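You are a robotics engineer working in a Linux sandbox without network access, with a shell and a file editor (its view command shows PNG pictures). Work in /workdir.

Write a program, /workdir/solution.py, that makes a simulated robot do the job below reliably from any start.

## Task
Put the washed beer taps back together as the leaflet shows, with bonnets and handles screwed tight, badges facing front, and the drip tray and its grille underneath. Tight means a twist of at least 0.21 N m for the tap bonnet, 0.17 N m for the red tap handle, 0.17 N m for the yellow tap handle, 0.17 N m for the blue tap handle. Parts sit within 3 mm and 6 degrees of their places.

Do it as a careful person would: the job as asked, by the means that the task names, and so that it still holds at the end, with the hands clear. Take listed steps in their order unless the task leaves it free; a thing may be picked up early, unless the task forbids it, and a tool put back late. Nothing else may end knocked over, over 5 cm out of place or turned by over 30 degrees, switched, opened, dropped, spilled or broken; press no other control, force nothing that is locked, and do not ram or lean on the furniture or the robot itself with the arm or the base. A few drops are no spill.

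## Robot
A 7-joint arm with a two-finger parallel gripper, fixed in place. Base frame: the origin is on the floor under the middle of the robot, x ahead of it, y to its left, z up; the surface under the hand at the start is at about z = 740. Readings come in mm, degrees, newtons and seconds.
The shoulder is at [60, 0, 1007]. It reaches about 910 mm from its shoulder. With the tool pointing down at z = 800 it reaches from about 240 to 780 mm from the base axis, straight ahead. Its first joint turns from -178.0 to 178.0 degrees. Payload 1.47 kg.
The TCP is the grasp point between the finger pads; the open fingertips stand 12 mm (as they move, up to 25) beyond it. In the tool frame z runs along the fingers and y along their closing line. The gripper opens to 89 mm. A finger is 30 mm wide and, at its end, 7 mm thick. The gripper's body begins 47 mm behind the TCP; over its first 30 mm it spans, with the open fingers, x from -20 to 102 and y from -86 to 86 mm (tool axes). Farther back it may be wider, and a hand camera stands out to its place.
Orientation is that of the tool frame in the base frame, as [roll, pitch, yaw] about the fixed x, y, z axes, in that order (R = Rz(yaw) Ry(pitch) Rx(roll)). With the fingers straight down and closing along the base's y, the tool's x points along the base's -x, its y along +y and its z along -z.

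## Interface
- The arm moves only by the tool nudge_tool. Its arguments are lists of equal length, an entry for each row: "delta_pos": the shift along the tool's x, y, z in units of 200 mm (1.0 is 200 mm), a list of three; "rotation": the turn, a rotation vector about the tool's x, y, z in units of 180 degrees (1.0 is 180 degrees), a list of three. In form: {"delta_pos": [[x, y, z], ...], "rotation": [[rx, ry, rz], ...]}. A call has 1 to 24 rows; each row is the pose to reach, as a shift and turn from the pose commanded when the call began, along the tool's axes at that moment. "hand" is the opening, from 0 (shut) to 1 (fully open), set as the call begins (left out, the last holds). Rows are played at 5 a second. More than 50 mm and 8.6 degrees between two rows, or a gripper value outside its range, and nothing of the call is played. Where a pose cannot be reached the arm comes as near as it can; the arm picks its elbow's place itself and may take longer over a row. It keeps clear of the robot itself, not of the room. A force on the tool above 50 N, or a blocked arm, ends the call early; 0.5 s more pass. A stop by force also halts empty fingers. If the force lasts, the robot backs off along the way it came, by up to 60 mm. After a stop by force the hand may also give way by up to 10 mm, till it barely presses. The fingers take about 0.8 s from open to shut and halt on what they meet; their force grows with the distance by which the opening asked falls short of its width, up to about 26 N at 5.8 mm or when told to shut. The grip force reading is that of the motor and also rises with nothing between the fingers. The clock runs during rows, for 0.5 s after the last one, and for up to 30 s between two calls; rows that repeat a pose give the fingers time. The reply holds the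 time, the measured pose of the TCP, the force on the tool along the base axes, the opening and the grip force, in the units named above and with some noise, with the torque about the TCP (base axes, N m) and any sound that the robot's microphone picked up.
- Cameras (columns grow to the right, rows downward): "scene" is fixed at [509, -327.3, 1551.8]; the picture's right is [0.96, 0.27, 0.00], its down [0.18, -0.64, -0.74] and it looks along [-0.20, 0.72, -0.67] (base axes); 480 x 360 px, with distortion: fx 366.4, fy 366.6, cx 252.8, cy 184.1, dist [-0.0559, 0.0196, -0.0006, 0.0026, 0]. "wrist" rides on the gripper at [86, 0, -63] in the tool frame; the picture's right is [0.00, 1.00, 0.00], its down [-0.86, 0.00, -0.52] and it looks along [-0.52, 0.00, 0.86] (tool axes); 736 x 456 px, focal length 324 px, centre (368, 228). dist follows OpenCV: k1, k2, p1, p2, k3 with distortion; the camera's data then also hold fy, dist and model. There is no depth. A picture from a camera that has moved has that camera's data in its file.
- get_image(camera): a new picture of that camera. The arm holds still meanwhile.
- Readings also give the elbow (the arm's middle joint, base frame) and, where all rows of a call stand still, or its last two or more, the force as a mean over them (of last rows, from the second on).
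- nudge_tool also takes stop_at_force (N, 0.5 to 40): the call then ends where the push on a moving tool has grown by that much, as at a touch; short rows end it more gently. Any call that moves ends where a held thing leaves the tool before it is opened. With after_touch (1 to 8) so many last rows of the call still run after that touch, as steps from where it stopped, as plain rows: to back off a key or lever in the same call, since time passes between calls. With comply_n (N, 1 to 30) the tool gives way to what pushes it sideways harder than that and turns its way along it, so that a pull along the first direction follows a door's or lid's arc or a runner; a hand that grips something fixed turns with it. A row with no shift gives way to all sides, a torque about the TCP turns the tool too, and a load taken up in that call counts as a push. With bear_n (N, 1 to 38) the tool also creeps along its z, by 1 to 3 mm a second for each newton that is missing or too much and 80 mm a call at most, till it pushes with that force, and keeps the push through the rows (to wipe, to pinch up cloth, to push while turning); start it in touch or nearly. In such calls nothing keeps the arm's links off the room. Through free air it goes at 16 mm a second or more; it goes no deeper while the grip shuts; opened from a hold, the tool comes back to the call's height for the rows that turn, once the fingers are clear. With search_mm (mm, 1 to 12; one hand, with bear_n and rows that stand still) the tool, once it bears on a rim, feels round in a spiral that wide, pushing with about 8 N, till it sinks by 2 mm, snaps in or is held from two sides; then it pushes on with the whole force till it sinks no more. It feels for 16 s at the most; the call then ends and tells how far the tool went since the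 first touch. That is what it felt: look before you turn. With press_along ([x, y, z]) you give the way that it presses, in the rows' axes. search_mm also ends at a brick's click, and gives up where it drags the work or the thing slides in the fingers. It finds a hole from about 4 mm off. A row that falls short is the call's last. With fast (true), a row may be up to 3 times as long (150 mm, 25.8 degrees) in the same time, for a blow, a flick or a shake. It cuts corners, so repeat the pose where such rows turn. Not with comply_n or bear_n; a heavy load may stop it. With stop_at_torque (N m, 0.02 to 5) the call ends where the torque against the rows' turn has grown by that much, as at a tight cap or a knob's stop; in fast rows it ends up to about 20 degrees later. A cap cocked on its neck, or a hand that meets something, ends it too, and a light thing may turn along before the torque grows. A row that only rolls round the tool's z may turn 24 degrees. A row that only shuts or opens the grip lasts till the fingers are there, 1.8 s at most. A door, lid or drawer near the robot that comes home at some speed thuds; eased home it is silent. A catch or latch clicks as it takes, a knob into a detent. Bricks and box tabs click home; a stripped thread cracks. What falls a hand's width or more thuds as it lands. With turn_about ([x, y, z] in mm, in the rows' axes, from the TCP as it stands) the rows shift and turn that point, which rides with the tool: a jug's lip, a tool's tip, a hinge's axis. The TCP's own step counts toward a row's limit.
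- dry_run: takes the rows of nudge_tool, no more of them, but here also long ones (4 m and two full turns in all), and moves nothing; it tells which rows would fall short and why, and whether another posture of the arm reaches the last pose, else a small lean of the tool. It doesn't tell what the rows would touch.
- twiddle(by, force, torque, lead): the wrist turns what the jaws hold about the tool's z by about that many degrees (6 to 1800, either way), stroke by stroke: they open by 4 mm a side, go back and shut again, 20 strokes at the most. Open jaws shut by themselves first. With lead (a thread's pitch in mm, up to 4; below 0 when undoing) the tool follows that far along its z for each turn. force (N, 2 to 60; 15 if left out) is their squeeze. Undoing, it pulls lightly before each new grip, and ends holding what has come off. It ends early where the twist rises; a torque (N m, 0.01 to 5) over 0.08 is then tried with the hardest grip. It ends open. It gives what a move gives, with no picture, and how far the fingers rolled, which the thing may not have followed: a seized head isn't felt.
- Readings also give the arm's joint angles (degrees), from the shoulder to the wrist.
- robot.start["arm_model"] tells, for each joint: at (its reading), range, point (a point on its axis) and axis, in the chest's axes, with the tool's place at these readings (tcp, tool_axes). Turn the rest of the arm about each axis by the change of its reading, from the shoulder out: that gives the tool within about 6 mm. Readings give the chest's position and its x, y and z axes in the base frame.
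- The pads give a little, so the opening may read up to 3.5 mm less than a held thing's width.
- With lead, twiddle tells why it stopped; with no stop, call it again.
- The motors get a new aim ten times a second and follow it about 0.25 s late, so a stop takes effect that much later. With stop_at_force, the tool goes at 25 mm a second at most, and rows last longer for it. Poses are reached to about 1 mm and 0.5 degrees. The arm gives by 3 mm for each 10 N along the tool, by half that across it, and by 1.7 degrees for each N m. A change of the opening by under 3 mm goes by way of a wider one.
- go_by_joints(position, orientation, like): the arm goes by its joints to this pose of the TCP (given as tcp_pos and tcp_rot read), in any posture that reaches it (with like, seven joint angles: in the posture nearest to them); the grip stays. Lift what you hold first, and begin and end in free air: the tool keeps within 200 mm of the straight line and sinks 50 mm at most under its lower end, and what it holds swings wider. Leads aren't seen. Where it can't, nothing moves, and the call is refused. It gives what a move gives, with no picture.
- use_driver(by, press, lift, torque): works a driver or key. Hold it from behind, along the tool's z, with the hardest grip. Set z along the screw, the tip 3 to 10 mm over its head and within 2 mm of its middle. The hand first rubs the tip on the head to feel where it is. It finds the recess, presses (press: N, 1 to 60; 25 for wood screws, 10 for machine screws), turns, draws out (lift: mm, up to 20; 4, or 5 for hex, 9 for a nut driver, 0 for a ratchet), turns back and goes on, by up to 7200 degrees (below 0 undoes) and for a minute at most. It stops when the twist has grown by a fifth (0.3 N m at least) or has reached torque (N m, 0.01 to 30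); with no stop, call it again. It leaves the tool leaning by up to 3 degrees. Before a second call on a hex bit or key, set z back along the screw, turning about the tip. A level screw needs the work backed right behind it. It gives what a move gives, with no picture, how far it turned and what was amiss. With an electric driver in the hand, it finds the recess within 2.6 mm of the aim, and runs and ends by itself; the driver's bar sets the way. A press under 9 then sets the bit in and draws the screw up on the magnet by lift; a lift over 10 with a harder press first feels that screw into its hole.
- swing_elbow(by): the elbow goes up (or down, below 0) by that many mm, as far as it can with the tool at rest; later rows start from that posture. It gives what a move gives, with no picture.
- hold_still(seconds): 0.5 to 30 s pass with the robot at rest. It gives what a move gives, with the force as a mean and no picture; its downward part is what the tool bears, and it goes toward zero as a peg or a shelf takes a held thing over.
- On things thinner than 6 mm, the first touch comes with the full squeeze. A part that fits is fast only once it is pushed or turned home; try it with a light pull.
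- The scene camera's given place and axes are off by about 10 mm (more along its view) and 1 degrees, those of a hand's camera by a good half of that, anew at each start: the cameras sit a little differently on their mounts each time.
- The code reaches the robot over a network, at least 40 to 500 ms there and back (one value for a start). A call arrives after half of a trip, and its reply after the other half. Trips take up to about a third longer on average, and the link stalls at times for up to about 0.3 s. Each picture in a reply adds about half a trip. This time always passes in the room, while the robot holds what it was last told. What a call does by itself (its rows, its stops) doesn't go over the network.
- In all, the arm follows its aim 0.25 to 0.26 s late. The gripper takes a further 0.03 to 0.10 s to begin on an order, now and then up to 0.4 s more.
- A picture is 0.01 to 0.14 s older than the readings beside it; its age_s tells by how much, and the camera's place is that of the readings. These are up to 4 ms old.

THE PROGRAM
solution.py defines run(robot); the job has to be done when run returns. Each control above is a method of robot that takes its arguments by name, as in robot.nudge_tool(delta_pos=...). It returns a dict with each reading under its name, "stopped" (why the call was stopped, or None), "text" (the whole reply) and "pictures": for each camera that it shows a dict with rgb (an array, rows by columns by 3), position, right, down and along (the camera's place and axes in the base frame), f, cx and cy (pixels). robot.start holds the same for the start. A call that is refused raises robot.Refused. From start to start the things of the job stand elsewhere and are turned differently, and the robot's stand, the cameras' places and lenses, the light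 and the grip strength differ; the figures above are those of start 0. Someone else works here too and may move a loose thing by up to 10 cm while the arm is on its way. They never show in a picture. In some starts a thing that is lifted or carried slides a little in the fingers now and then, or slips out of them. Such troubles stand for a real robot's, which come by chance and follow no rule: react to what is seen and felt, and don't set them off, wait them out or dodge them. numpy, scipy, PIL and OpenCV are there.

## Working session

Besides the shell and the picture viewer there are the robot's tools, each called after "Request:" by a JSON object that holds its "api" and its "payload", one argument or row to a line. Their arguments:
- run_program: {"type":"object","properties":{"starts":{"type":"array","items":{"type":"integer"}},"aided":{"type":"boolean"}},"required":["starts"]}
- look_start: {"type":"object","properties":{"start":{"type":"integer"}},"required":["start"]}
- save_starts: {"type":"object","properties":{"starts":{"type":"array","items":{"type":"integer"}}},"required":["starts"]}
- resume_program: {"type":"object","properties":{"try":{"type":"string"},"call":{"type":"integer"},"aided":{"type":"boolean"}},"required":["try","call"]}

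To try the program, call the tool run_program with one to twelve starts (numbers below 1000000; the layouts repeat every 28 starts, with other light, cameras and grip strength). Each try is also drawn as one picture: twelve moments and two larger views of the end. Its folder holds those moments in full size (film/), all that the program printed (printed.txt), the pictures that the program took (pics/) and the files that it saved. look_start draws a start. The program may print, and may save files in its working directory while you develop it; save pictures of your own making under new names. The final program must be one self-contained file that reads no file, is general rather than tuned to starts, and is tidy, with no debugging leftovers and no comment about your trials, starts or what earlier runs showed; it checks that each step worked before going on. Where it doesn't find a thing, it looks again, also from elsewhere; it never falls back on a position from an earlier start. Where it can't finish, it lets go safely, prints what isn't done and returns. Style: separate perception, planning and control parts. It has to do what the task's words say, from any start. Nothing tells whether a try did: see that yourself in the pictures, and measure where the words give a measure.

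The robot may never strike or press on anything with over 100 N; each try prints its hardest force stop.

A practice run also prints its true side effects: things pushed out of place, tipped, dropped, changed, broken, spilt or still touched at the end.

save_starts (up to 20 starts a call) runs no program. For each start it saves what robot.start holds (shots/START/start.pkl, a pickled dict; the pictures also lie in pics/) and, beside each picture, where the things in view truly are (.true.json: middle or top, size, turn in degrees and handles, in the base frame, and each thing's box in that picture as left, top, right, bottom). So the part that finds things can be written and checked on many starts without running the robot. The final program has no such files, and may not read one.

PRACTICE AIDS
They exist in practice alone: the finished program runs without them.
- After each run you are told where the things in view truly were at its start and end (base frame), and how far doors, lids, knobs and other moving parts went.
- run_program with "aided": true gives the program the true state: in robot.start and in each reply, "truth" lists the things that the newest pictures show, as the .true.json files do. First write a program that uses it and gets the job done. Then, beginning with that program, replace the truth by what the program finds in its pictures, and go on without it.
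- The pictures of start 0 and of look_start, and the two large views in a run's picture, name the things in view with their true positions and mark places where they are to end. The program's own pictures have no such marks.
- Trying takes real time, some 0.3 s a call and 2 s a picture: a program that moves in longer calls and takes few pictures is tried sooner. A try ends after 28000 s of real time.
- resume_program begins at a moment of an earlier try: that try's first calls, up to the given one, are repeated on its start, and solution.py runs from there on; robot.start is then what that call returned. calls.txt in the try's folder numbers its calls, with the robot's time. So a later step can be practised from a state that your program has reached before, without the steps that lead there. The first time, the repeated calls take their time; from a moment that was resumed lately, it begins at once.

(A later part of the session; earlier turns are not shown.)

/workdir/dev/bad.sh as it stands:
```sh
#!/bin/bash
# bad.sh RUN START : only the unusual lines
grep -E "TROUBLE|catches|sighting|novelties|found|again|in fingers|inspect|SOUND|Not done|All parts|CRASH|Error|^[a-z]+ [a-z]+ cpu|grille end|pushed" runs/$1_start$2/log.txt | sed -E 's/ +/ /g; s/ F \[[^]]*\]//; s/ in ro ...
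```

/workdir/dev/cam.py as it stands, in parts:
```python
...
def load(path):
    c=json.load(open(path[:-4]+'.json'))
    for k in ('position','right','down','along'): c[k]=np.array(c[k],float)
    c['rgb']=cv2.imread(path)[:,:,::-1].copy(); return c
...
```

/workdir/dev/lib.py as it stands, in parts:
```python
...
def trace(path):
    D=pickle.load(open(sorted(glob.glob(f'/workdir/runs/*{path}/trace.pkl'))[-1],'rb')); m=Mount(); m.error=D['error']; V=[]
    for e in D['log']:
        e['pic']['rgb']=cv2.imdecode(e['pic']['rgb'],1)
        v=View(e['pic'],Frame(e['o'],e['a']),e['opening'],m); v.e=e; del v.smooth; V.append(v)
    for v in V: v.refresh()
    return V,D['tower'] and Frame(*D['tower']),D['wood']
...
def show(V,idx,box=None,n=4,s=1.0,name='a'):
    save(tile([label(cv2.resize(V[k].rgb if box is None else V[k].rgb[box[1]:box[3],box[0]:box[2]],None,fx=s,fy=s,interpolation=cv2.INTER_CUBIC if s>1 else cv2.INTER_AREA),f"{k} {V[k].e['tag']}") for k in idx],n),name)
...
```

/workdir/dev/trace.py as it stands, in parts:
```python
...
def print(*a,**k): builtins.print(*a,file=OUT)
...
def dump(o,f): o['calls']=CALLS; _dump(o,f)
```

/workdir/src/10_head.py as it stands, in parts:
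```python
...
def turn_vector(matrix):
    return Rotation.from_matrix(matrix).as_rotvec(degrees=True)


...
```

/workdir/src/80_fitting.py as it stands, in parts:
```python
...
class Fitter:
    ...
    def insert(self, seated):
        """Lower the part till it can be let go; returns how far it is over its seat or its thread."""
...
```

```bash
cd /workdir; for s in 21; do echo "=== $s"; dev/bad.sh 032 $s 130| awk '/catches/{n++; if(n>4) next} !/catches/{n=0} {print}' | head -${N:-100}; done
```

```text
=== 21
badge red cpu 38
 [13] 92s catches at 10.7 off [0.6 0.4] turn 0 w 57.8 27.4
seal blue cpu 44
 [21] 197s catches at 35.8 off [ 0.4 -0.5] turn 0 w 18.2 27.9
bonnet yellow cpu 57
 [38] 479s TROUBLE it slipped out of the fingers at [-209.5 -230.7 198.3] w 0.0 16.6
 sighting None 0.21
 novelties [([-183. , -321.1]), ([-158.3, 196.1]), ([-171.4, 279.8]), ([-250. , 287.9]), ([-79.9, 274.6])]
 sighting (([-184.7, -319.8, 14.4]), ([0.3, 0.9, 0. ]), True) 0.70
 [55] 553s found [-184.7 -319.8 14.4] axis [0.3 0.9 0. ] w 88.2 0.1 
bonnet yellow cpu 77
 [57] 589s catches at 26.7 off [ 1.7 -4.7] turn 0 w 29.8 27.8
 [57] 592s catches at 26.8 off [ 0.7 -5. ] turn 0 w 29.8 28.4
washer red cpu 83
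 in fingers ((-2.0), (14.999999999999998)) 0.39 0.51
 [65] 726s catches at 48.5 off [1.1 0.1] turn 0 w 18.6 27.8
 [65] 729s catches at 48.5 off [-0. 0.7] turn 0 w 18.6 28.0
 [65] 732s catches at 47.9 off [-0.3 0.1] turn 0 w 18.6 27.6
 [65] 735s catches at 41.0 off [3.7 1.1] turn 0 w 18.6 27.7
 [66] 743s inspect washer [ 0. 0. -0.4] support 0.65 w 25.5 0.1 
seal red cpu 85
 [67] 755s TROUBLE the fingers met something on their way down to it at [-172.6 -445.9 34.4] w 30.7 0.1 
 sighting (([-166.5, -440.9, 3.8]), ([0., 0., 1.]), True) 1.10
 [71] 777s found [-166.5 -440.9 3.8] axis [0. 0. 1.] w 88.6 0.0 
seal red cpu 90
 [72] 788s TROUBLE the fingers met something on their way down to it at [-173.6 -438.1 35.1] w 31.2 0.1 
 sighting (([-166.5, -440.8, 4.1]), ([0., 0., 1.]), True) 1.10
 [76] 812s found [-166.5 -440.8 4.1] axis [0. 0. 1.] w 88.5 0.1 
seal red cpu 94
 [77] 823s TROUBLE the fingers met something on their way down to it at [-169.5 -438.9 34.4] w 30.8 0.0 
 sighting (([-166.5, -440.9, 3.4]), ([0., 0., 1.]), True) 1.10
 [81] 847s found [-166.5 -440.9 3.4] axis [0. 0. 1.] w 88.7 0.1 
seal red cpu 98
 [82] 860s TROUBLE the fingers met something on their way down to it at [-164.3 -438.7 32.5] w 30.7 0.0 
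 sighting (([-166.6, -440.9, 3.5]), ([0., 0., 1.]), True) 1.10
 [86] 883s found [-166.6 -440.9 3.5] axis [0. 0. 1.] w 88.9 0.1 
seal red cpu 103
 [87] 896s TROUBLE the fingers met something on their way down to it at [-166.5 -433.6 31.9] w 31.3 0.1 
 sighting (([-166.3, -440.9, 4.1]), ([0., 0., 1.]), True) 1.10
 [91] 923s found [-166.3 -440.9 4.1] axis [0. 0. 1.] w 88.9 0.1 
seal red cpu 109
 [92] 936s TROUBLE the fingers met something on their way down to it at [-176.9 -434.3 34.2] w 31.1 0.3 
 sighting (([-166.5, -441. , 4. ]), ([0., 0., 1.]), True) 1.10
 [96] 961s found [-166.5 -441. 4. ] axis [0. 0. 1.] w 88.8 0.1 
seal red cpu 115
 [97] 974s TROUBLE the fingers met something on their way down to it at [-161. -435.9 31. ] w 30.8 0.2 
 sighting (([-166.5, -440.9, 3.6]), ([0., 0., 1.]), True) 1.10
 [101] 998s found [-166.5 -440.9 3.6] axis [0. 0. 1.] w 88.8 0.0 
seal red cpu 121
 [102] 1017s TROUBLE the fingers met something on their way down to it at [-173.8 -439.3 36.5] w 26.5 0.2 
 sighting (([-166.9, -440.7, 3.7]), ([0., 0., 1.]), True) 1.10
 [106] 1040s found [-166.9 -440.7 3.7] axis [0. 0. 1.] w 89.0 0.0 
seal red cpu 130
 [107] 1059s TROUBLE the fingers met something on their way down to it at [-167.6 -443.5 34. ] w 25.7 0.1 
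 sighting (([-166.8, -440.8, 4. ]), ([0., 0., 1.]), True) 1.10
 [111] 1084s found [-166.8 -440.8 4. ] axis [0. 0. 1.] w 89.0 0.0 
seal red cpu 141
 [112] 1102s TROUBLE the fingers met something on their way down to it at [-172.6 -447.6 34.3] w 31.1 0.1 
 sighting (([-166.9, -440.7, 4. ]), ([0., 0., 1.]), True) 1.10
 [116] 1126s found [-166.9 -440.7 4. ] axis [0. 0. 1.] w 88.9 0.1 
handle yellow cpu 152
 [118] 1158s catches at 11.5 off [-2.8 -3. ] turn 0 w 24.8 27.9
 [118] 1160s catches at 11.1 off [-3.7 -4.1] turn 0 w 24.8 27.7
tray holder cpu 156
 [123] 1272s pushed [-168.2 0. 35.6] w 0.0 22.8
grille holder cpu 157
 [126] 1306s grille end at 6.3 w 13.9 0.0
 [126] 1308s catches at 6.2 off [ 2.6 -0.5] turn 0 w 5.0 26.3
 [126] 1312s catches at 6.6 off [1.6 0.6] turn 0 w 4.6 26.0
 [126] 1315s catches at 6.7 off [ 0.2 -0. ] turn 0 w 4.5 27.1
 [126] 1318s catches at 6.6 off [1.9 0.3] turn 0 w 4.5 26.9
 [126] 1366s grille end at 6.4 w 14.0 0.0
 [126] 1368s catches at 6.4 off [1.5 1.3] turn 0 w 5.1 26.8
 [126] 1372s catches at 6.2 off [ 2.6 -0.4] turn 0 w 4.9 26.4
 [126] 1375s catches at 6.5 off [-0.8 0.8] turn 0 w 4.9 26.3
 [126] 1379s catches at 6.2 off [ 1.9 -0.5] turn 0 w 4.9 26.4
 [126] 1428s grille end at 6.5 w 14.0 0.1
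 [126] 1431s catches at 6.5 off [-0.8 0.1] turn 0 w 4.9 26.5
 [126] 1434s catches at 6.4 off [0.4 0.1] turn 0 w 4.9 26.2
 [126] 1438s catches at 6.4 off [-0.1 0.1] turn 0 w 4.9 27.1
 [126] 1442s catches at 6.7 off [2.3 0.8] turn 0 w 4.9 26.5
 [126] 1488s grille end at 6.8 w 13.9 0.1
 [126] 1490s catches at 7.0 off [-1.1 -1. ] turn 0 w 5.2 26.1
 [126] 1494s catches at 6.8 off [-1.7 -0.2] turn 0 w 4.8 26.5
 [126] 1498s catches at 6.4 off [1.4 0.3] turn 0 w 4.8 26.5
 [126] 1502s catches at 6.5 off [1.1 0.5] turn 0 w 4.8 26.6
 [126] 1549s grille end at 6.8 w 14.0 0.0
 [126] 1552s catches at 7.0 off [ 0.1 -1.3] turn 0 w 5.0 26.6
 [126] 1554s catches at 7.2 off [ 0.4 -1.2] turn 0 w 5.0 26.8
 [126] 1557s catches at 7.2 off [0.4 1.4] turn 0 w 5.0 26.6
 [126] 1560s catches at 6.7 off [ 2. -0.5] turn 0 w 5.0 26.0
 [126] 1603s grille end at 6.9 w 14.1 0.1
 [126] 1606s catches at 7.2 off [0.2 0.8] turn 0 w 5.0 26.7
 [126] 1609s catches at 6.8 off [-0.7 1.1] turn 0 w 5.4 26.2
 [126] 1612s catches at 6.9 off [ 0.2 -0.7] turn 0 w 4.9 26.4
 [126] 1615s catches at 6.6 off [2.1 0.3] turn 0 w 4.9 26.0
 [126] 1695s grille end at 6.7 w 13.9 0.1
 [126] 1698s catches at 6.7 off [-0.6 0.4] turn 0 w 4.8 26.3
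 [126] 1700s catches at 6.8 off [0.4 0.6] turn 0 w 4.8 26.4
 [126] 1703s catches at 7.3 off [-0.6 -0.9] turn 0 w 4.8 26.3
```

```bash
cd /workdir; cat > dev/v1.py <<'E'
import sys; sys.path.insert(0,'dev')
from lib import *
V,T,w=trace(sys.argv[1]); show(V,[int(a) for a in sys.argv[4:]],n=int(sys.argv[2]),s=float(sys.argv[3]))
E
python3 dev/v1.py 032_start21 3 0.7 66 67 68 69 125 126; grep -A8 "^seal red" runs/032_start21/log.txt | head -12 | cut -c1-170
```

```text
seal red cpu 85
      hover [-0.2  0.8  0. ] [0. 0. 0.] 0.98
   [67] 755s miss [ 3.1  6.7 -3.4] F [0.5, 0.4, 0.0] Tz -0.02 w 30.7 0.1 
   [67] 755s TROUBLE the fingers met something on their way down to it at [-172.6 -445.9   34.4] F [0.5, 0.4, 0.0] Tz -0.02 w 30.7 0.1 
      spy []
      sighting (array([-166.5, -440.9,    3.8]), array([0., 0., 1.]), True) 1.10
   [71] 777s found [-166.5 -440.9    3.8] axis [0. 0. 1.] F [0.0, 0.2, -0.4] Tz -0.01 w 88.6 0.0 
seal red cpu 90
      hover [-0.3  0.1  0. ] [0. 0. 0.] 1.00
   [72] 788s miss [ 4.7  6.7 -2.7] F [0.2, -0.3, 0.2] Tz 0.01 w 31.2 0.1 
   [72] 788s TROUBLE the fingers met something on their way down to it at [-173.6 -438.1   35.1] F [0.2, -0.3, 0.2] Tz 0.01 w 31.2 0.1 
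      spy []
```

View /workdir/v/a.png

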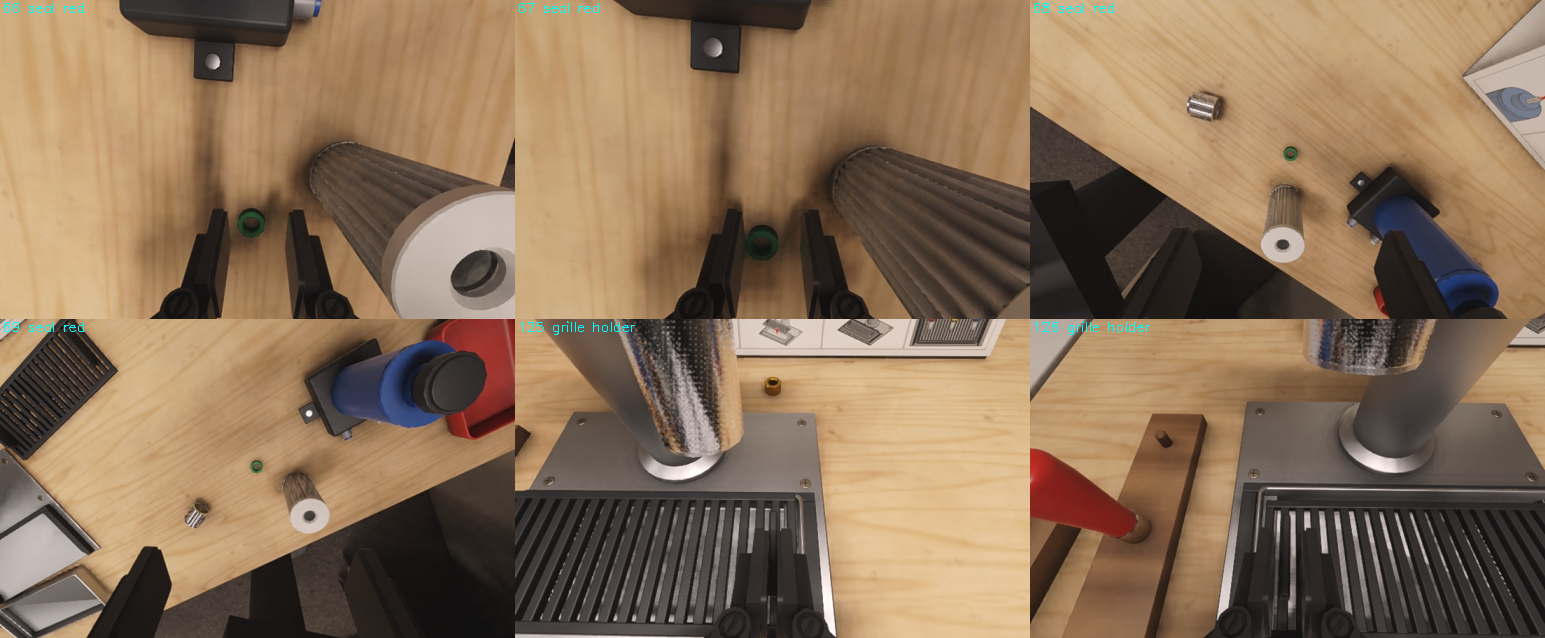

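```bash
cd /workdir; cat > dev/p39.py <<'E'
import sys; sys.path.insert(0,'dev')
from lib import *
np.set_printoptions(precision=1,suppress=True,floatmode='fixed',sign=' ')
D=pickle.load(open(f'runs/{sys.argv[1]}/trace.pkl','rb'))
for name,t,before,want,wa,o,a,st,n,k,q,F in D['calls']:
    if float(sys.argv[2])<t<float(sys.argv[3]):
        print(f'{t:.0f}',name[:5],n,'len',round(np.linalg.norm(want-before)),'err',o-want,'rot',turn_vector(a@wa.T),(st or '')[:50],'j',np.round(q).astype(int)[[2,4,5,6]])
E
python3 dev/p39.py 032_start21 465 520;echo; python3 dev/p39.py 032_start21 700 790
```

```text
469 play 22 len 430 err [-1.0  0.0 -1.0] rot [-0.0  0.1  0.2]  j [-11   8  48 -63]
472 play 9 len 34 err [ 1.5 -0.1 -1.0] rot [-0.0  0.1  0.2]  j [-10   8  44 -63]
474 play 2 len 0 err [ 1.5 -0.1 -0.9] rot [-0.0  0.1  0.2]  j [-10   9  44 -63]
476 play 4 len 37 err [ 0.7 -0.4 -0.3] rot [-0.0  0.1  0.2]  j [-11   8  49 -62]
479 play 21 len 382 err [-261.7  -66.5 -112.5] rot [ -0.2  -0.4 -18.9] stopped in row 10: the held thing left the tool; t j [-11  -1  57 -55]
480 play 2 len 0 err [-2.5 -1.4 -1.1] rot [ 0.1  0.0 -0.2]  j [-12  -1  57 -55]
483 play 7 len 34 err [-2.0 -1.0 -1.6] rot [ 0.2  0.1 -0.4]  j [-16  14  48 -81]
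484 play 2 len 0 err [-2.1 -1.0 -1.5] rot [ 0.2  0.1 -0.4]  j [-16  14  48 -81]
488 play 12 len 23 err [-3.4 -1.3 -0.3] rot [ 0.0 -0.0 -0.2]  j [-8 -2 36  1]
491 play 12 len 23 err [-3.0 -1.5 -2.6] rot [-0.0 -0.2 -0.4]  j [  0 -15  48  82]
500 play 24 len 243 err [-2.8 -3.6 -1.0] rot [ 0.1  0.0 -0.6]  j [  2 -10  79 -55]
503 play 11 len 105 err [-0.2 -4.0 -0.8] rot [-0.2 -0.1 -0.3]  j [  11  -20   68 -105]
504 play 2 len 35 err [-0.5 -4.5 -2.9] rot [-0.1 -0.1 -0.5]  j [   8  -20   66 -108]
506 play 8 len 198 err [-0.2 -3.6 -2.8] rot [-0.2  0.2 -0.2]  j [ 17 -13  79 -99]
509 play 7 len 83 err [ 0.3 -4.4 -1.1] rot [ 0.2 -0.1 -0.4]  j [  21   -8   80 -116]
513 play 14 len 485 err [-5.2 -0.8 -3.8] rot [ 0.3 -0.1 -0.4]  j [  -7   -2   79 -130]
517 play 15 len 70 err [-3.1 -1.8 -0.9] rot [-0.0  0.2 -0.5]  j [-10   6  74 -66]

702 play 8 len 39 err [ 0.8  0.2 -0.6] rot [ 0.0 -0.1  0.3]  j [ 12  -4  76 -48]
704 play 7 len 13 err [ 0.5  0.3  7.8] rot [-0.2 -0.4  0.3] stopped in row 7: the force on the tool changed by j [ 12  -4  74 -48]
705 play 2 len 0 err [ 0.0  0.0  0.0] rot [-0.0  0.0 -0.0]  j [ 12  -4  74 -48]
707 play 6 len 44 err [-0.4  0.3  0.2] rot [-0.0  0.0 -0.0]  j [ 11  -4  82 -48]
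710 play 5 len 78 err [ 1.8 -0.7 -0.4] rot [-0.0  0.0 -0.0]  j [ 11  -5  97 -48]
714 play 17 len 491 err [-0.5 -1.8  0.8] rot [-0.1 -0.1 -0.0]  j [ -6   3  32 -32]
716 play 5 len 14 err [-0.3 -0.6 -0.4] rot [-0.1 -0.1  0.0]  j [ -6   3  29 -32]
717 play 2 len 0 err [-0.2 -0.7 -0.2] rot [-0.2 -0.1 -0.0]  j [ -6   3  29 -32]
719 play 2 len 15 err [-0.0  0.5 -0.7] rot [-0.1 -0.2  0.0]  j [ -6   3  31 -32]
724 play 21 len 492 err [ 1.3  1.8  0.8] rot [ 0.0  0.0 -0.1]  j [18 -8 85  5]
726 play 12 len 60 err [ 0.9 -0.7 43.5] rot [-0.2 -0.6 -0.1] stopped in row 6: the force on the tool changed by j [17 -8 81  4]
728 play 4 len 5 err [ 0.1  0.0 -1.2] rot [ 0.3  0.7 -0.1]  j [17 -8 84  4]
729 play 10 len 49 err [-0.4  1.2 43.5] rot [ 0.0  0.3 -0.1] stopped in row 4: the force on the tool changed by j [17 -8 82  5]
731 play 4 len 5 err [ 0.1 -0.1 -1.0] rot [ 0.0  0.3 -0.1]  j [17 -8 83  4]
732 play 10 len 49 err [-0.1  0.3 42.9] rot [ 0.0  0.3 -0.1] stopped in row 3: the force on the tool changed by j [17 -8 82  4]
733 play 4 len 5 err [ 1.1 -1.1 -0.8] rot [ 0.2 -0.3  0.3]  j [17 -8 82  4]
735 play 10 len 48 err [ 2.1 -0.5 36.0] rot [ 0.2 -0.5  0.4] stopped in row 5: the force on the tool changed by j [17 -7 80  4]
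736 play 4 len 5 err [-0.3  0.4 -0.6] rot [-0.2 -0.2  0.1]  j [16 -8 81  4]
739 play 9 len 41 err [ 0.8 -0.1  3.0] rot [ 0.0  0.0  0.2] stopped in row 9: the force on the tool changed by j [16 -8 76  4]
741 play 2 len 0 err [ 0.1  0.0 -0.1] rot [-0.0  0.0 -0.0]  j [16 -8 76  4]
743 play 7 len 65 err [-4.0 -1.3  0.8] rot [-0.2  0.4 -0.5]  j [15 -8 87  4]
745 play 2 len 70 err [-3.3 -1.5  0.4] rot [-0.2  0.3 -0.5]  j [16 -4 80  2]
751 play 24 len 428 err [-5.9  3.4  1.4] rot [ 0.1  0.3 -0.4]  j [  9 -32  40  96]
753 play 8 len 130 err [-6.0  1.7  6.3] rot [ 0.0  0.2 -0.4]  j [  5 -38  32  90]
755 play 7 len 24 err [-6.3  3.0  4.3] rot [-0.0  0.3 -0.4]  j [  3 -41  29  93]
757 play 4 len 24 err [-5.2  2.3  3.5] rot [-0.0  0.3 -0.4]  j [  4 -38  32  90]
759 play 5 len 97 err [-6.4  1.9  3.3] rot [-0.0  0.3 -0.4]  j [  8 -35  37  96]
765 play 24 len 142 err [-5.3  1.9  4.6] rot [-0.0  0.5 -0.2]  j [ -4  14  59 -77]
766 play 2 len 3 err [-5.2  2.8  4.5] rot [-0.1  0.3 -0.5]  j [ -4  14  59 -79]
768 play 2 len 0 err [-5.1  2.8  4.5] rot [-0.1  0.3 -0.5]  j [ -4  14  59 -79]
771 play 12 len 46 err [-3.8  1.3  4.7] rot [ 0.1  0.3 -0.3]  j [-11   1  54  -1]
773 play 5 len 130 err [-1.5  1.9  5.0] rot [ 0.0  0.3 -0.3]  j [-12   1  75  -1]
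777 play 17 len 112 err [-4.9  2.6  7.0] rot [ 0.0  0.5 -0.2]  j [-18  -9  68  74]
783 play 8 len 83 err [-3.8  2.2  5.2] rot [-0.1  0.5 -0.2]  j [ -6 -48  58  96]
785 play 9 len 227 err [-6.9  2.6  4.7] rot [ 0.0  0.5 -0.3]  j [-11 -68  35 124]
788 play 7 len 24 err [-6.4  2.9  5.1] rot [ 0.0  0.5 -0.3]  j [-11 -70  33 127]
790 play 4 len 24 err [-6.1  2.9  4.3] rot [ 0.0  0.5 -0.3]  j [-11 -68  35 124]
```

```bash
cd /workdir; cat > dev/p40.py <<'E'
import sys; sys.path.insert(0,'dev')
from lib import *
np.set_printoptions(precision=2,suppress=True,floatmode='fixed',sign=' ')
C=[pickle.load(open(f,'rb'))['calls'] for f in sorted(glob.glob('runs/032_*/trace.pkl'))]
pickle.dump(C,open('dev/cache/calls.pkl','wb'))
def sim(p0,r0,rp,rr,q=0.0,show=False):
    out=[]
    for calls in C:
        x=np.zeros(6); P=np.diag([p0**2]*3+[r0**2]*3); age=0; last=''
        for name,t,before,want,wa,o,a,st,n,k,qq,F in calls:
            if name!='play': continue
            z=np.r_[o-want,turn_vector(a@wa.T)]; d=want-before; L=np.linalg.norm(d)
            if st or np.linalg.norm(z[:3])>12:
                x=np.zeros(6); P=np.diag([p0**2]*3+[r0**2]*3); age=0; last=(st or '')[18:28]; continue
            Fm=np.eye(6); Fm[:3,3:]=np.cross(d,np.eye(3))*np.pi/180
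            x=Fm@x; P=Fm@P@Fm.T
            if L<2: continue
            P=P+np.diag([q**2]*3+[0]*3)
            R=np.diag([rp**2]*3+[rr**2]*3)
            out.append((*z,*(z-x),L,n,age,'stop_at_force' in k))
            K=P@np.linalg.inv(P+R); x=x+K@(z-x); P=P-K@P; age+=1
    return np.array(out)
rms=lambda a:np.sqrt(np.mean(a**2))
o=sim(1.2,0.2,1.0,0.15)
print('check sign',rms(o[:,:3]),rms(o[:,6:9]),rms(o[:,3:6]),rms(o[:,9:12]))
for age in range(8):
    m=o[:,14]==age; print(age,m.sum(),rms(o[m,:3]).round(2),rms(o[m,6:9]).round(2),rms(o[m,3:6]).round(3),rms(o[m,9:12]).round(3))
for lo,hi in ((2,10),(10,30),(30,80),(80,200),(200,900)):
    m=(o[:,12]>lo)&(o[:,12]<hi)&(o[:,14]>2); print('len',lo,hi,m.sum(),rms(o[m,:3]).round(2),rms(o[m,6:9]).round(2),o[m,6:9].mean(0))
for args in [(1.2,.2,1,.15),(0.8,.2,1,.15),(2,.2,1,.15),(1.2,.1,1,.15),(1.2,.3,1,.15),(1.2,.2,1,.08),(1.2,.2,1,.3),(1.2,.2,1,.15,0.15),(1.2,.2,1,.15,0.4)]:
    o=sim(*args); m=o[:,15]==1; e=np.linalg.norm(o[m,6:8],axis=1); e0=np.linalg.norm(o[m,:2],axis=1)
    print(args,rms(o[:,6:9]).round(3),'slow',m.sum(),rms(o[m,:3]).round(2),rms(o[m,6:9]).round(3),np.quantile(e0,[.9,.99]),np.quantile(e,[.9,.99]))
E
python3 dev/p40.py
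```

```text
check sign 1.2645979476053735 0.8076701746158117 0.20447039507616677 0.16360122561765342
0 523 0.74 0.74 0.24 0.24
1 373 0.93 0.86 0.18 0.13
2 225 1.09 0.99 0.204 0.156
3 216 1.01 0.76 0.2 0.141
4 196 1.0 0.7 0.187 0.121
5 188 0.97 0.82 0.192 0.138
6 175 0.89 0.71 0.196 0.144
7 95 1.07 0.69 0.19 0.143
len 2 10 299 0.75 0.54 [ 0.04 -0.05 -0.03]
len 10 30 340 1.58 0.65 [-0.01  0.05  0.09]
len 30 80 430 1.41 0.79 [-0.09 -0.02  0.04]
len 80 200 199 2.04 0.91 [ 0.04 -0.03 -0.03]
len 200 900 314 1.56 0.99 [ 0.03 -0.02 -0.18]
(1.2, 0.2, 1, 0.15) 0.808 slow 737 1.21 0.706 [ 2.18  6.92] [ 1.37  2.18]
(0.8, 0.2, 1, 0.15) 0.804 slow 737 1.21 0.698 [ 2.18  6.92] [ 1.32  2.20]
(2, 0.2, 1, 0.15) 0.817 slow 737 1.21 0.72 [ 2.18  6.92] [ 1.37  2.21]
(1.2, 0.1, 1, 0.15) 0.81 slow 737 1.21 0.711 [ 2.18  6.92] [ 1.38  2.20]
(1.2, 0.3, 1, 0.15) 0.809 slow 737 1.21 0.706 [ 2.18  6.92] [ 1.37  2.18]
(1.2, 0.2, 1, 0.08) 0.811 slow 737 1.21 0.709 [ 2.18  6.92] [ 1.35  2.22]
(1.2, 0.2, 1, 0.3) 0.81 slow 737 1.21 0.709 [ 2.18  6.92] [ 1.38  2.33]
(1.2, 0.2, 1, 0.15, 0.15) 0.806 slow 737 1.21 0.706 [ 2.18  6.92] [ 1.36  2.14]
(1.2, 0.2, 1, 0.15, 0.4) 0.817 slow 737 1.21 0.716 [ 2.18  6.92] [ 1.39  2.24]
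```

```bash
cd /workdir; python3 dev/v1.py 032_start4 3 0.7 17 18 19 20 21 22 23 24 25; grep -E -A6 "^washer (blue|red|yellow)" runs/032_start4/log.txt | grep -E "washer|holds|hover|TROUB|rests"| cut -c1-130
```

```text
washer blue cpu 42
      hover [-0.5  0.   0. ] [0. 0. 0.] 0.69
   [18] 160s holds [-211.9 -299.2    5. ] axis [0. 0. 1.] yaw -140 pitch 0 q [  3   2 -23 148   2  30 -62] F [-0.6, 0.1, -0.6] Tz 
   [18] 164s TROUBLE it slipped out of the fingers at [-70.9 -77.  303.1] F [0.6, -0.6, 0.8] Tz 0.01 w 0.0 21.2 in row 16: the hel
washer blue cpu 51
      hover [-0.1  0.3  0. ] [0. 0. 0.] 0.68
   [25] 220s holds [  -5.4 -412.5    5. ] axis [0. 0. 1.] yaw -140 pitch 0 q [-29  39   7  91  -5  50 -60] F [-0.6, -0.1, 0.6] Tz 
washer yellow cpu 64
      hover [0.  0.1 0. ] [0. 0. 0.] 0.86
   [41] 486s holds [ -38.6 -140.     5. ] axis [0. 0. 1.] yaw -80 pitch -48 q [  -8   41   -9   96   49   78 -142] F [-0.3, -0.4, 
   [42] 501s rests at -0.1 off [ 0.3 -0.3] turn 0 F [-0.3, 1.1, 0.3] Tz 0.01 w 19.0 27.8 in row 7: the force on the tool 
washer red cpu 76
   [52] 649s TROUBLE it is out of reach at [-72.1   0.1 300.4] F [-0.1, -0.6, -0.5] Tz 0.01 w 26.4 0.0 
      hover [0.4 0.6 0. ] [0. 0. 0.] 0.75
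   [54] 662s holds [-140.9  176.1   56. ] axis [0. 0. 1.] yaw -80 pitch 0 q [ 30  19  10 107  -4  54 -58] F [-0.9, -0.6, -0.7] Tz 
```

View /workdir/v/a.png

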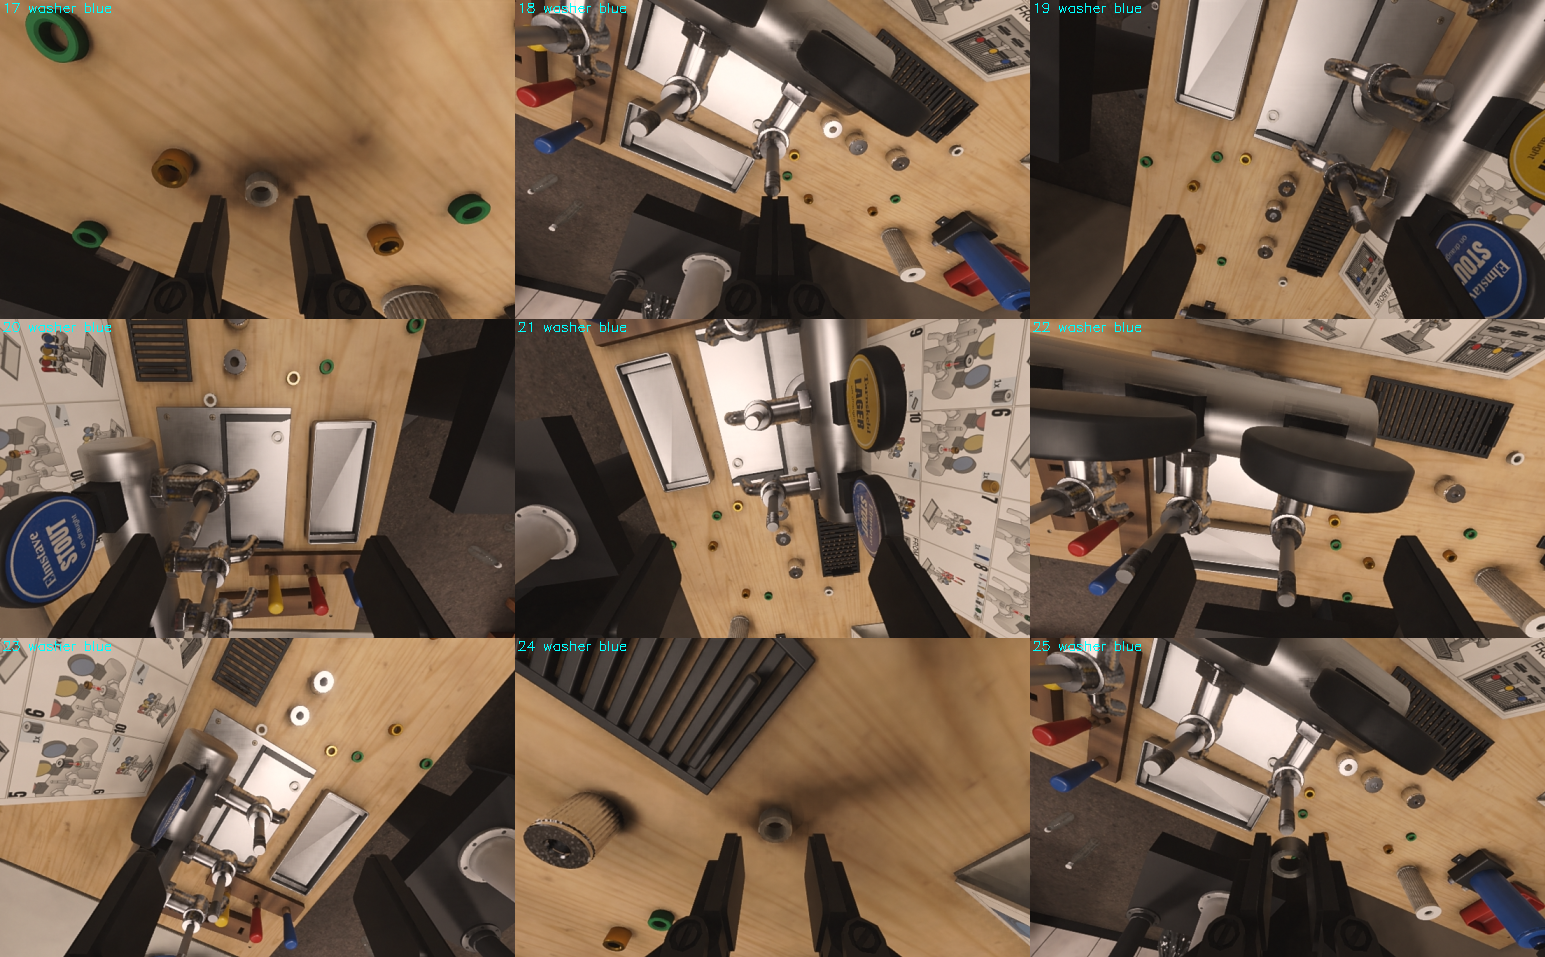

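```bash
cd /workdir; grep -A6 "^badge blue" runs/032_start135/log.txt | head -9 | cut -c1-170; python3 dev/p39.py 032_start135 135 160; grep -A5 "^seal red" runs/032_start112/log.txt | head -5 | cut -c1-170;  grep -A14 "^collar red" runs/032_start1/log.txt | sed -n '14,30p' | cut -c1-200; python3 dev/p39.py 032_start1 895 935
```

```text
badge blue cpu 44
      hover [ 0.7 -0.8  0. ] [0. 0. 0.] 0.74
   [24] 157s miss [-2.6 -1.2 -4.2] F [0.2, -1.1, -0.6] Tz 0.01 w 68.3 0.1 
   [24] 157s TROUBLE the fingers met something on their way down to it at [-275.4  302.1   71.5] F [0.2, -1.1, -0.6] Tz 0.01 w 68.3 0.1 
      spy []
      sighting None 0.82
      sighting None 0.72
--
badge blue cpu 73
136 play 7 len 60 err [-0.0  0.3  1.0] rot [-0.1 -0.1 -0.1]  j [-14  -9  29  36]
141 play 18 len 344 err [-1.2  0.8 -1.3] rot [-0.0 -0.0 -0.1]  j [-18  11  66  -1]
143 play 6 len 27 err [-0.4 -0.9 -0.8] rot [-0.1  0.1 -0.2]  j [-18  11  62  -1]
145 play 7 len 13 err [-0.2 -0.8  7.6] rot [-0.5 -0.0 -0.2] stopped in row 6: the force on the tool changed by j [-18  11  60  -1]
146 play 2 len 0 err [ 0.6  1.6  0.1] rot [ 0.5  0.2 -0.0]  j [-18  11  61  -1]
148 play 6 len 55 err [ 0.8  0.2 -1.3] rot [ 0.5  0.2 -0.0]  j [-17  11  72   0]
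150 play 1 len 38 err [ 0.6  3.3 -0.2] rot [ 0.5  0.2 -0.0]  j [-19   9  67   0]
153 play 12 len 393 err [-0.8  1.1  0.7] rot [ 0.7  0.2  0.2]  j [-13 -17  26  46]
157 play 13 len 55 err [-2.0  3.5  3.1] rot [ 0.7  0.2  0.2]  j [-14 -18  18  49]
seal red cpu 77
      hover [ 0.3 -0.4  0. ] [0. 0. 0.] 0.55
   [46] 602s miss [ 1.5 -2.8 -2.9] F [0.5, 0.2, 0.4] Tz -0.01 w 25.6 0.0 in row 5: the force on the tool 
   [46] 602s TROUBLE the fingers met something on their way down to it at [ 62.5 -80.7  34. ] F [0.5, 0.2, 0.4] Tz -0.01 w 25.6 0.0 in row 5: the force on the tool 
      spy []
   [74] 911s miss [-1.3 -5.4  3. ] F [-0.7, 0.8, -0.1] Tz 0.01 w 28.2 0.1 
   [74] 915s holds [  89.2 -145.9    8. ] axis [0. 0. 1.] yaw -160 pitch -58 q [  56   47  -22   96  126   36 -130] F [0.5, 0.3, 0.2] Tz 0.0 w 19.0 24.8 
      SOUND 923s out of reach, approached as far as the arm can: row 22 (row 22: the arm would meet the robot's body; short by 18.0 mm and 3.0 degrees)
   [74] 923s TROUBLE a move ended 193 mm short at [-236.9   -0.1  388.8] F [0.3, 0.3, 0.2] Tz -0.01 w 19.0 24.8 
   in hand off [ 2.3 -0.  -1.5] tilt 25
      spy [([272.0, 362.0, 1109.0], -19.0, 25)]
   in hand off [ 2.1 -0.5 -1.2] tilt 1
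      again [0.6 0.9 0. ] 0.67
collar red cpu 114
      hover [-0.6  2.7  0. ] [ 0. -0. -0.] 0.48
      again [0.1 0.  0. ] 0.67
      hover [-0.5  1.7  0. ] [0. 0. 0.] 0.47
   [84] 978s miss [-0.5 -0.8  0.4] F [0.0, -0.5, -0.2] Tz 0.0 w 31.4 0.1 
   [84] 980s holds [-218.8 -314.8    8.7] axis [0.1 0.4 0.9] yaw -145 pitch 0 q [  8  15  10 130  -5  35 -58] F [-0.5, 0.3, -0.4] Tz -0.02 w 18.6 24.7 
   in hand off [ 0.9 -0.1  1.7] tilt 26
      in fingers (np.float64(6.0), np.float64(14.999999999999998)) 0.08 0.77
   in hand off [ 3.   0.4 -2.9] tilt 11
900 play 24 len 138 err [-2.1  3.9 -2.4] rot [-0.1  0.4  0.3]  j [-45   7  22 -30]
901 play 1 len 2 err [-2.0  3.8 -2.9] rot [ 0.0  0.3  0.4]  j [-47   8  22 -33]
902 raise 0 len 0 err [-1.6  3.4 -2.4] rot [ 0.0  0.3  0.3]  j [-28  33  26 -50]
908 play 19 len 442 err [-3.1  2.9 -2.7] rot [-0.0  0.4  0.4]  j [ -47  133   50 -118]
909 raise 0 len 0 err [-3.1  3.0 -2.0] rot [ 0.0  0.3  0.3]  j [ -22  126   36 -130]
911 play 5 len 14 err [-4.1  4.0 -2.7] rot [ 0.0  0.3  0.4]  j [ -22  127   37 -131]
912 play 2 len 2 err [-5.0  5.4 -2.6] rot [ 0.0  0.3  0.4]  j [ -22  127   37 -131]
914 play 2 len 0 err [-5.2  5.1 -3.7] rot [ 0.0  0.3  0.3]  j [ -22  127   37 -131]
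915 play 2 len 16 err [-5.3  4.3 -4.0] rot [-0.0  0.2  0.3]  j [ -22  126   36 -130]
923 play 24 len 480 err [ 14.4 -30.7  13.7] rot [-0.1  0.4  6.3]  j [44 44 27 -7]
925 play 2 len 41 err [ 0.1  2.5  0.2] rot [-0.0  0.0 -0.0]  j [39 37 31 -4]
931 play 14 len 477 err [-0.4  0.8 -1.5] rot [ 0.2  0.1 -0.1]  j [ -54   73   48 -126]
932 raise 0 len 0 err [-0.4  1.0 -1.2] rot [ 0.2  0.1 -0.1]  j [ -45   70   44 -125]
934 play 6 len 30 err [-0.7  0.4 -0.7] rot [ 0.2  0.1 -0.1]  j [ -42   76   45 -131]
```

```bash
cd /workdir; ls; cat build.sh; wc -l src/*.py; cat src/70_arm.py
```

```text
__pycache__
build.sh
dev
pics
runs
shots
solution.py
src
src_v1
start0
v
#!/bin/bash
# ./build.sh            -> the real program (dev lines stripped);  ./build.sh dev/x.py -> with a dev tail
cd /workdir
if [ $# -eq 0 ]; then cat src/*.py | grep -v -E "^\s*(note\(|spy\(|print\('      )" > solution.py; else cat src/*.py $@ > solution.py; fi
python3 -m py_compile solution.py && wc -l solution.py
   157 src/10_head.py
    58 src/15_solids.py
   176 src/20_views.py
   191 src/30_outline.py
    84 src/40_tower.py
   247 src/45_things.py
   139 src/47_fallen.py
    68 src/48_room.py
   164 src/50_scene.py
   200 src/60_reach.py
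   292 src/65_grips.py
   143 src/70_arm.py
   339 src/75_hand.py
   188 src/80_fitting.py
    65 src/90_run.py
  2511 total
# ======================================================================================
# Control: the arm
# ======================================================================================

ROW_SHIFT, ROW_TURN, ROW_ROLL, MOST_ROWS = 48.0, 8.2, 22.0, 24


class Trouble(Exception):
    """A step did not go as it should."""


class Slipped(Trouble):
    """What the hand held is no longer in it; tool is where the tool last was with it."""

    def __init__(self, tool):
        super().__init__("it slipped out of the fingers")
        self.tool = tool


class NoWay(Trouble):
    """No clear way leads to a pose."""


class Strained(Trouble):
    """The arm has got into a posture from which it does not reach."""


class Hopeless(Trouble):
    """Trying again would not help."""


class Arm:
    """Moves the tool through poses in the base frame and takes pictures."""

    def __init__(self, robot):
        self.robot = robot
        self.mount = Mount()
        self.reading = robot.start
        self.aim = Pose.of(self.tool, 0.0)
        self.load_width = 0.0

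    @property
    def tool(self):
        axes = Rotation.from_euler("xyz", self.reading["tcp_rot"], degrees=True).as_matrix()
        return Frame(np.array(self.reading["tcp_pos"], float), axes)

    @property
    def pose(self):
        return Pose.of(self.tool, self.aim.yaw, self.aim.bent_up)

    @property
    def opening(self):
        return float(self.reading["opening"])

    @property
    def force(self):
        return np.array(self.reading["force"], float)

    @property
    def stopped(self):
        """Why the last call ended early, if it did."""
        return self.reading["stopped"] or ""

    def play(self, poses, opening=None, **options):
        """Run one call through these poses; True if it got to their end."""
        start = self.aim.frame
        rows = [start.inverse() @ pose.frame for pose in poses]
        if opening is not None:
            options["hand"] = float(np.clip(opening / FULL_OPENING, 0.0, 1.0))
        reply = self.robot.nudge_tool(delta_pos=[(row.origin / 200).tolist() for row in rows],
                                      rotation=[(turn_vector(row.axes) / 180).tolist() for row in rows],
                                      **options)
        self.reading, self.aim = reply, poses[-1]
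        done = not self.stopped and "out of reach" not in reply["text"]
        return self.check(done, start)

    def check(self, arrived, start):
        """Take note of where a call has left the tool, and of whether its load is still there."""
        if not arrived:
            self.aim = self.pose
        just_now = "left the tool" in self.stopped
        if just_now or self.load_width and self.opening < self.load_width / 2:
            self.load_width = 0.0
            raise Slipped(self.tool if just_now else start)
        return arrived

    def rows_to(self, start, end, step):
        """Poses on the straight way between two poses, with a soft start and end."""
        shift = np.linalg.norm(end.point - start.point)
        lean = np.hypot(end.pitch - start.pitch, end.roll - start.roll)
        turn = abs(end.yaw - start.yaw)
        upright = max(abs(start.pitch), abs(start.roll), lean, shift) < 0.01
        length = max(shift / step, turn / ROW_ROLL if upright else (turn + lean) / ROW_TURN)
        ease = [0.3, 0.65] if length > 1.5 and step > 15 else []
        steps = np.array(ease + [1.0] * max(1, int(np.ceil(length - 2 * sum(ease)))) + ease[::-1])
        return [start.towards(end, share) for share in np.cumsum(steps) / steps.sum()]

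    def go(self, *waypoints, step=ROW_SHIFT, rest=1, opening=None, **options):
        """Go straight from waypoint to waypoint; True if nothing stopped the tool."""
        rows = []
        for waypoint in waypoints:
            rows += self.rows_to(rows[-1] if rows else self.aim, waypoint, step)
        rows += [waypoints[-1]] * rest
        while rows:
            count = sum(1 for _ in takewhile(lambda row: abs(row.yaw - self.aim.yaw) < 170, rows[:MOST_ROWS]))
            if not self.play(rows[:count], opening, **options):
                return False
            rows, opening = rows[count:], None
        return True

    def move(self, *waypoints, **options):
        """Like go, for ways that ought to be free."""
        if not self.go(*waypoints, **options):
            miss = np.linalg.norm(self.pose.point - waypoints[-1].point)
            if self.stopped:
                raise Trouble(f"a move was stopped {miss:.0f} mm short: {self.stopped}")
            if miss > 4.0:
                raise Strained(f"a move ended {miss:.0f} mm short")

    def set_opening(self, opening):
        self.play([self.aim] * 2, opening)
        return self.opening

    def raise_elbow(self):
        """Bring the elbow back over the line from the shoulder to the wrist, if it has strayed."""
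        side = heading(azimuth(Posture.of(self.aim).wrist) + 90)
        if abs((np.array(self.reading["elbow"]) - SHOULDER) @ side) > 45:
            self.reading = self.robot.swing_elbow(by=150)

    def jump(self, pose):
        """Go by the joints to a pose in free air."""
        angles = Rotation.from_matrix(pose.axes).as_euler("xyz", degrees=True)
        self.reading = self.robot.go_by_joints(position=pose.point.tolist(), orientation=angles.tolist(),
                                               like=[float(angle) for angle in Posture.of(pose).joints])
        self.aim = pose
        miss = pose.frame.inverse() @ self.tool
        self.check(np.linalg.norm(miss.origin) < 3.0 and np.linalg.norm(turn_vector(miss.axes)) < 1.5, self.tool)

    def look(self):
        picture = self.robot.get_image(camera="wrist")["pictures"]["wrist"]
        return View(picture, self.tool, self.opening, self.mount)
```

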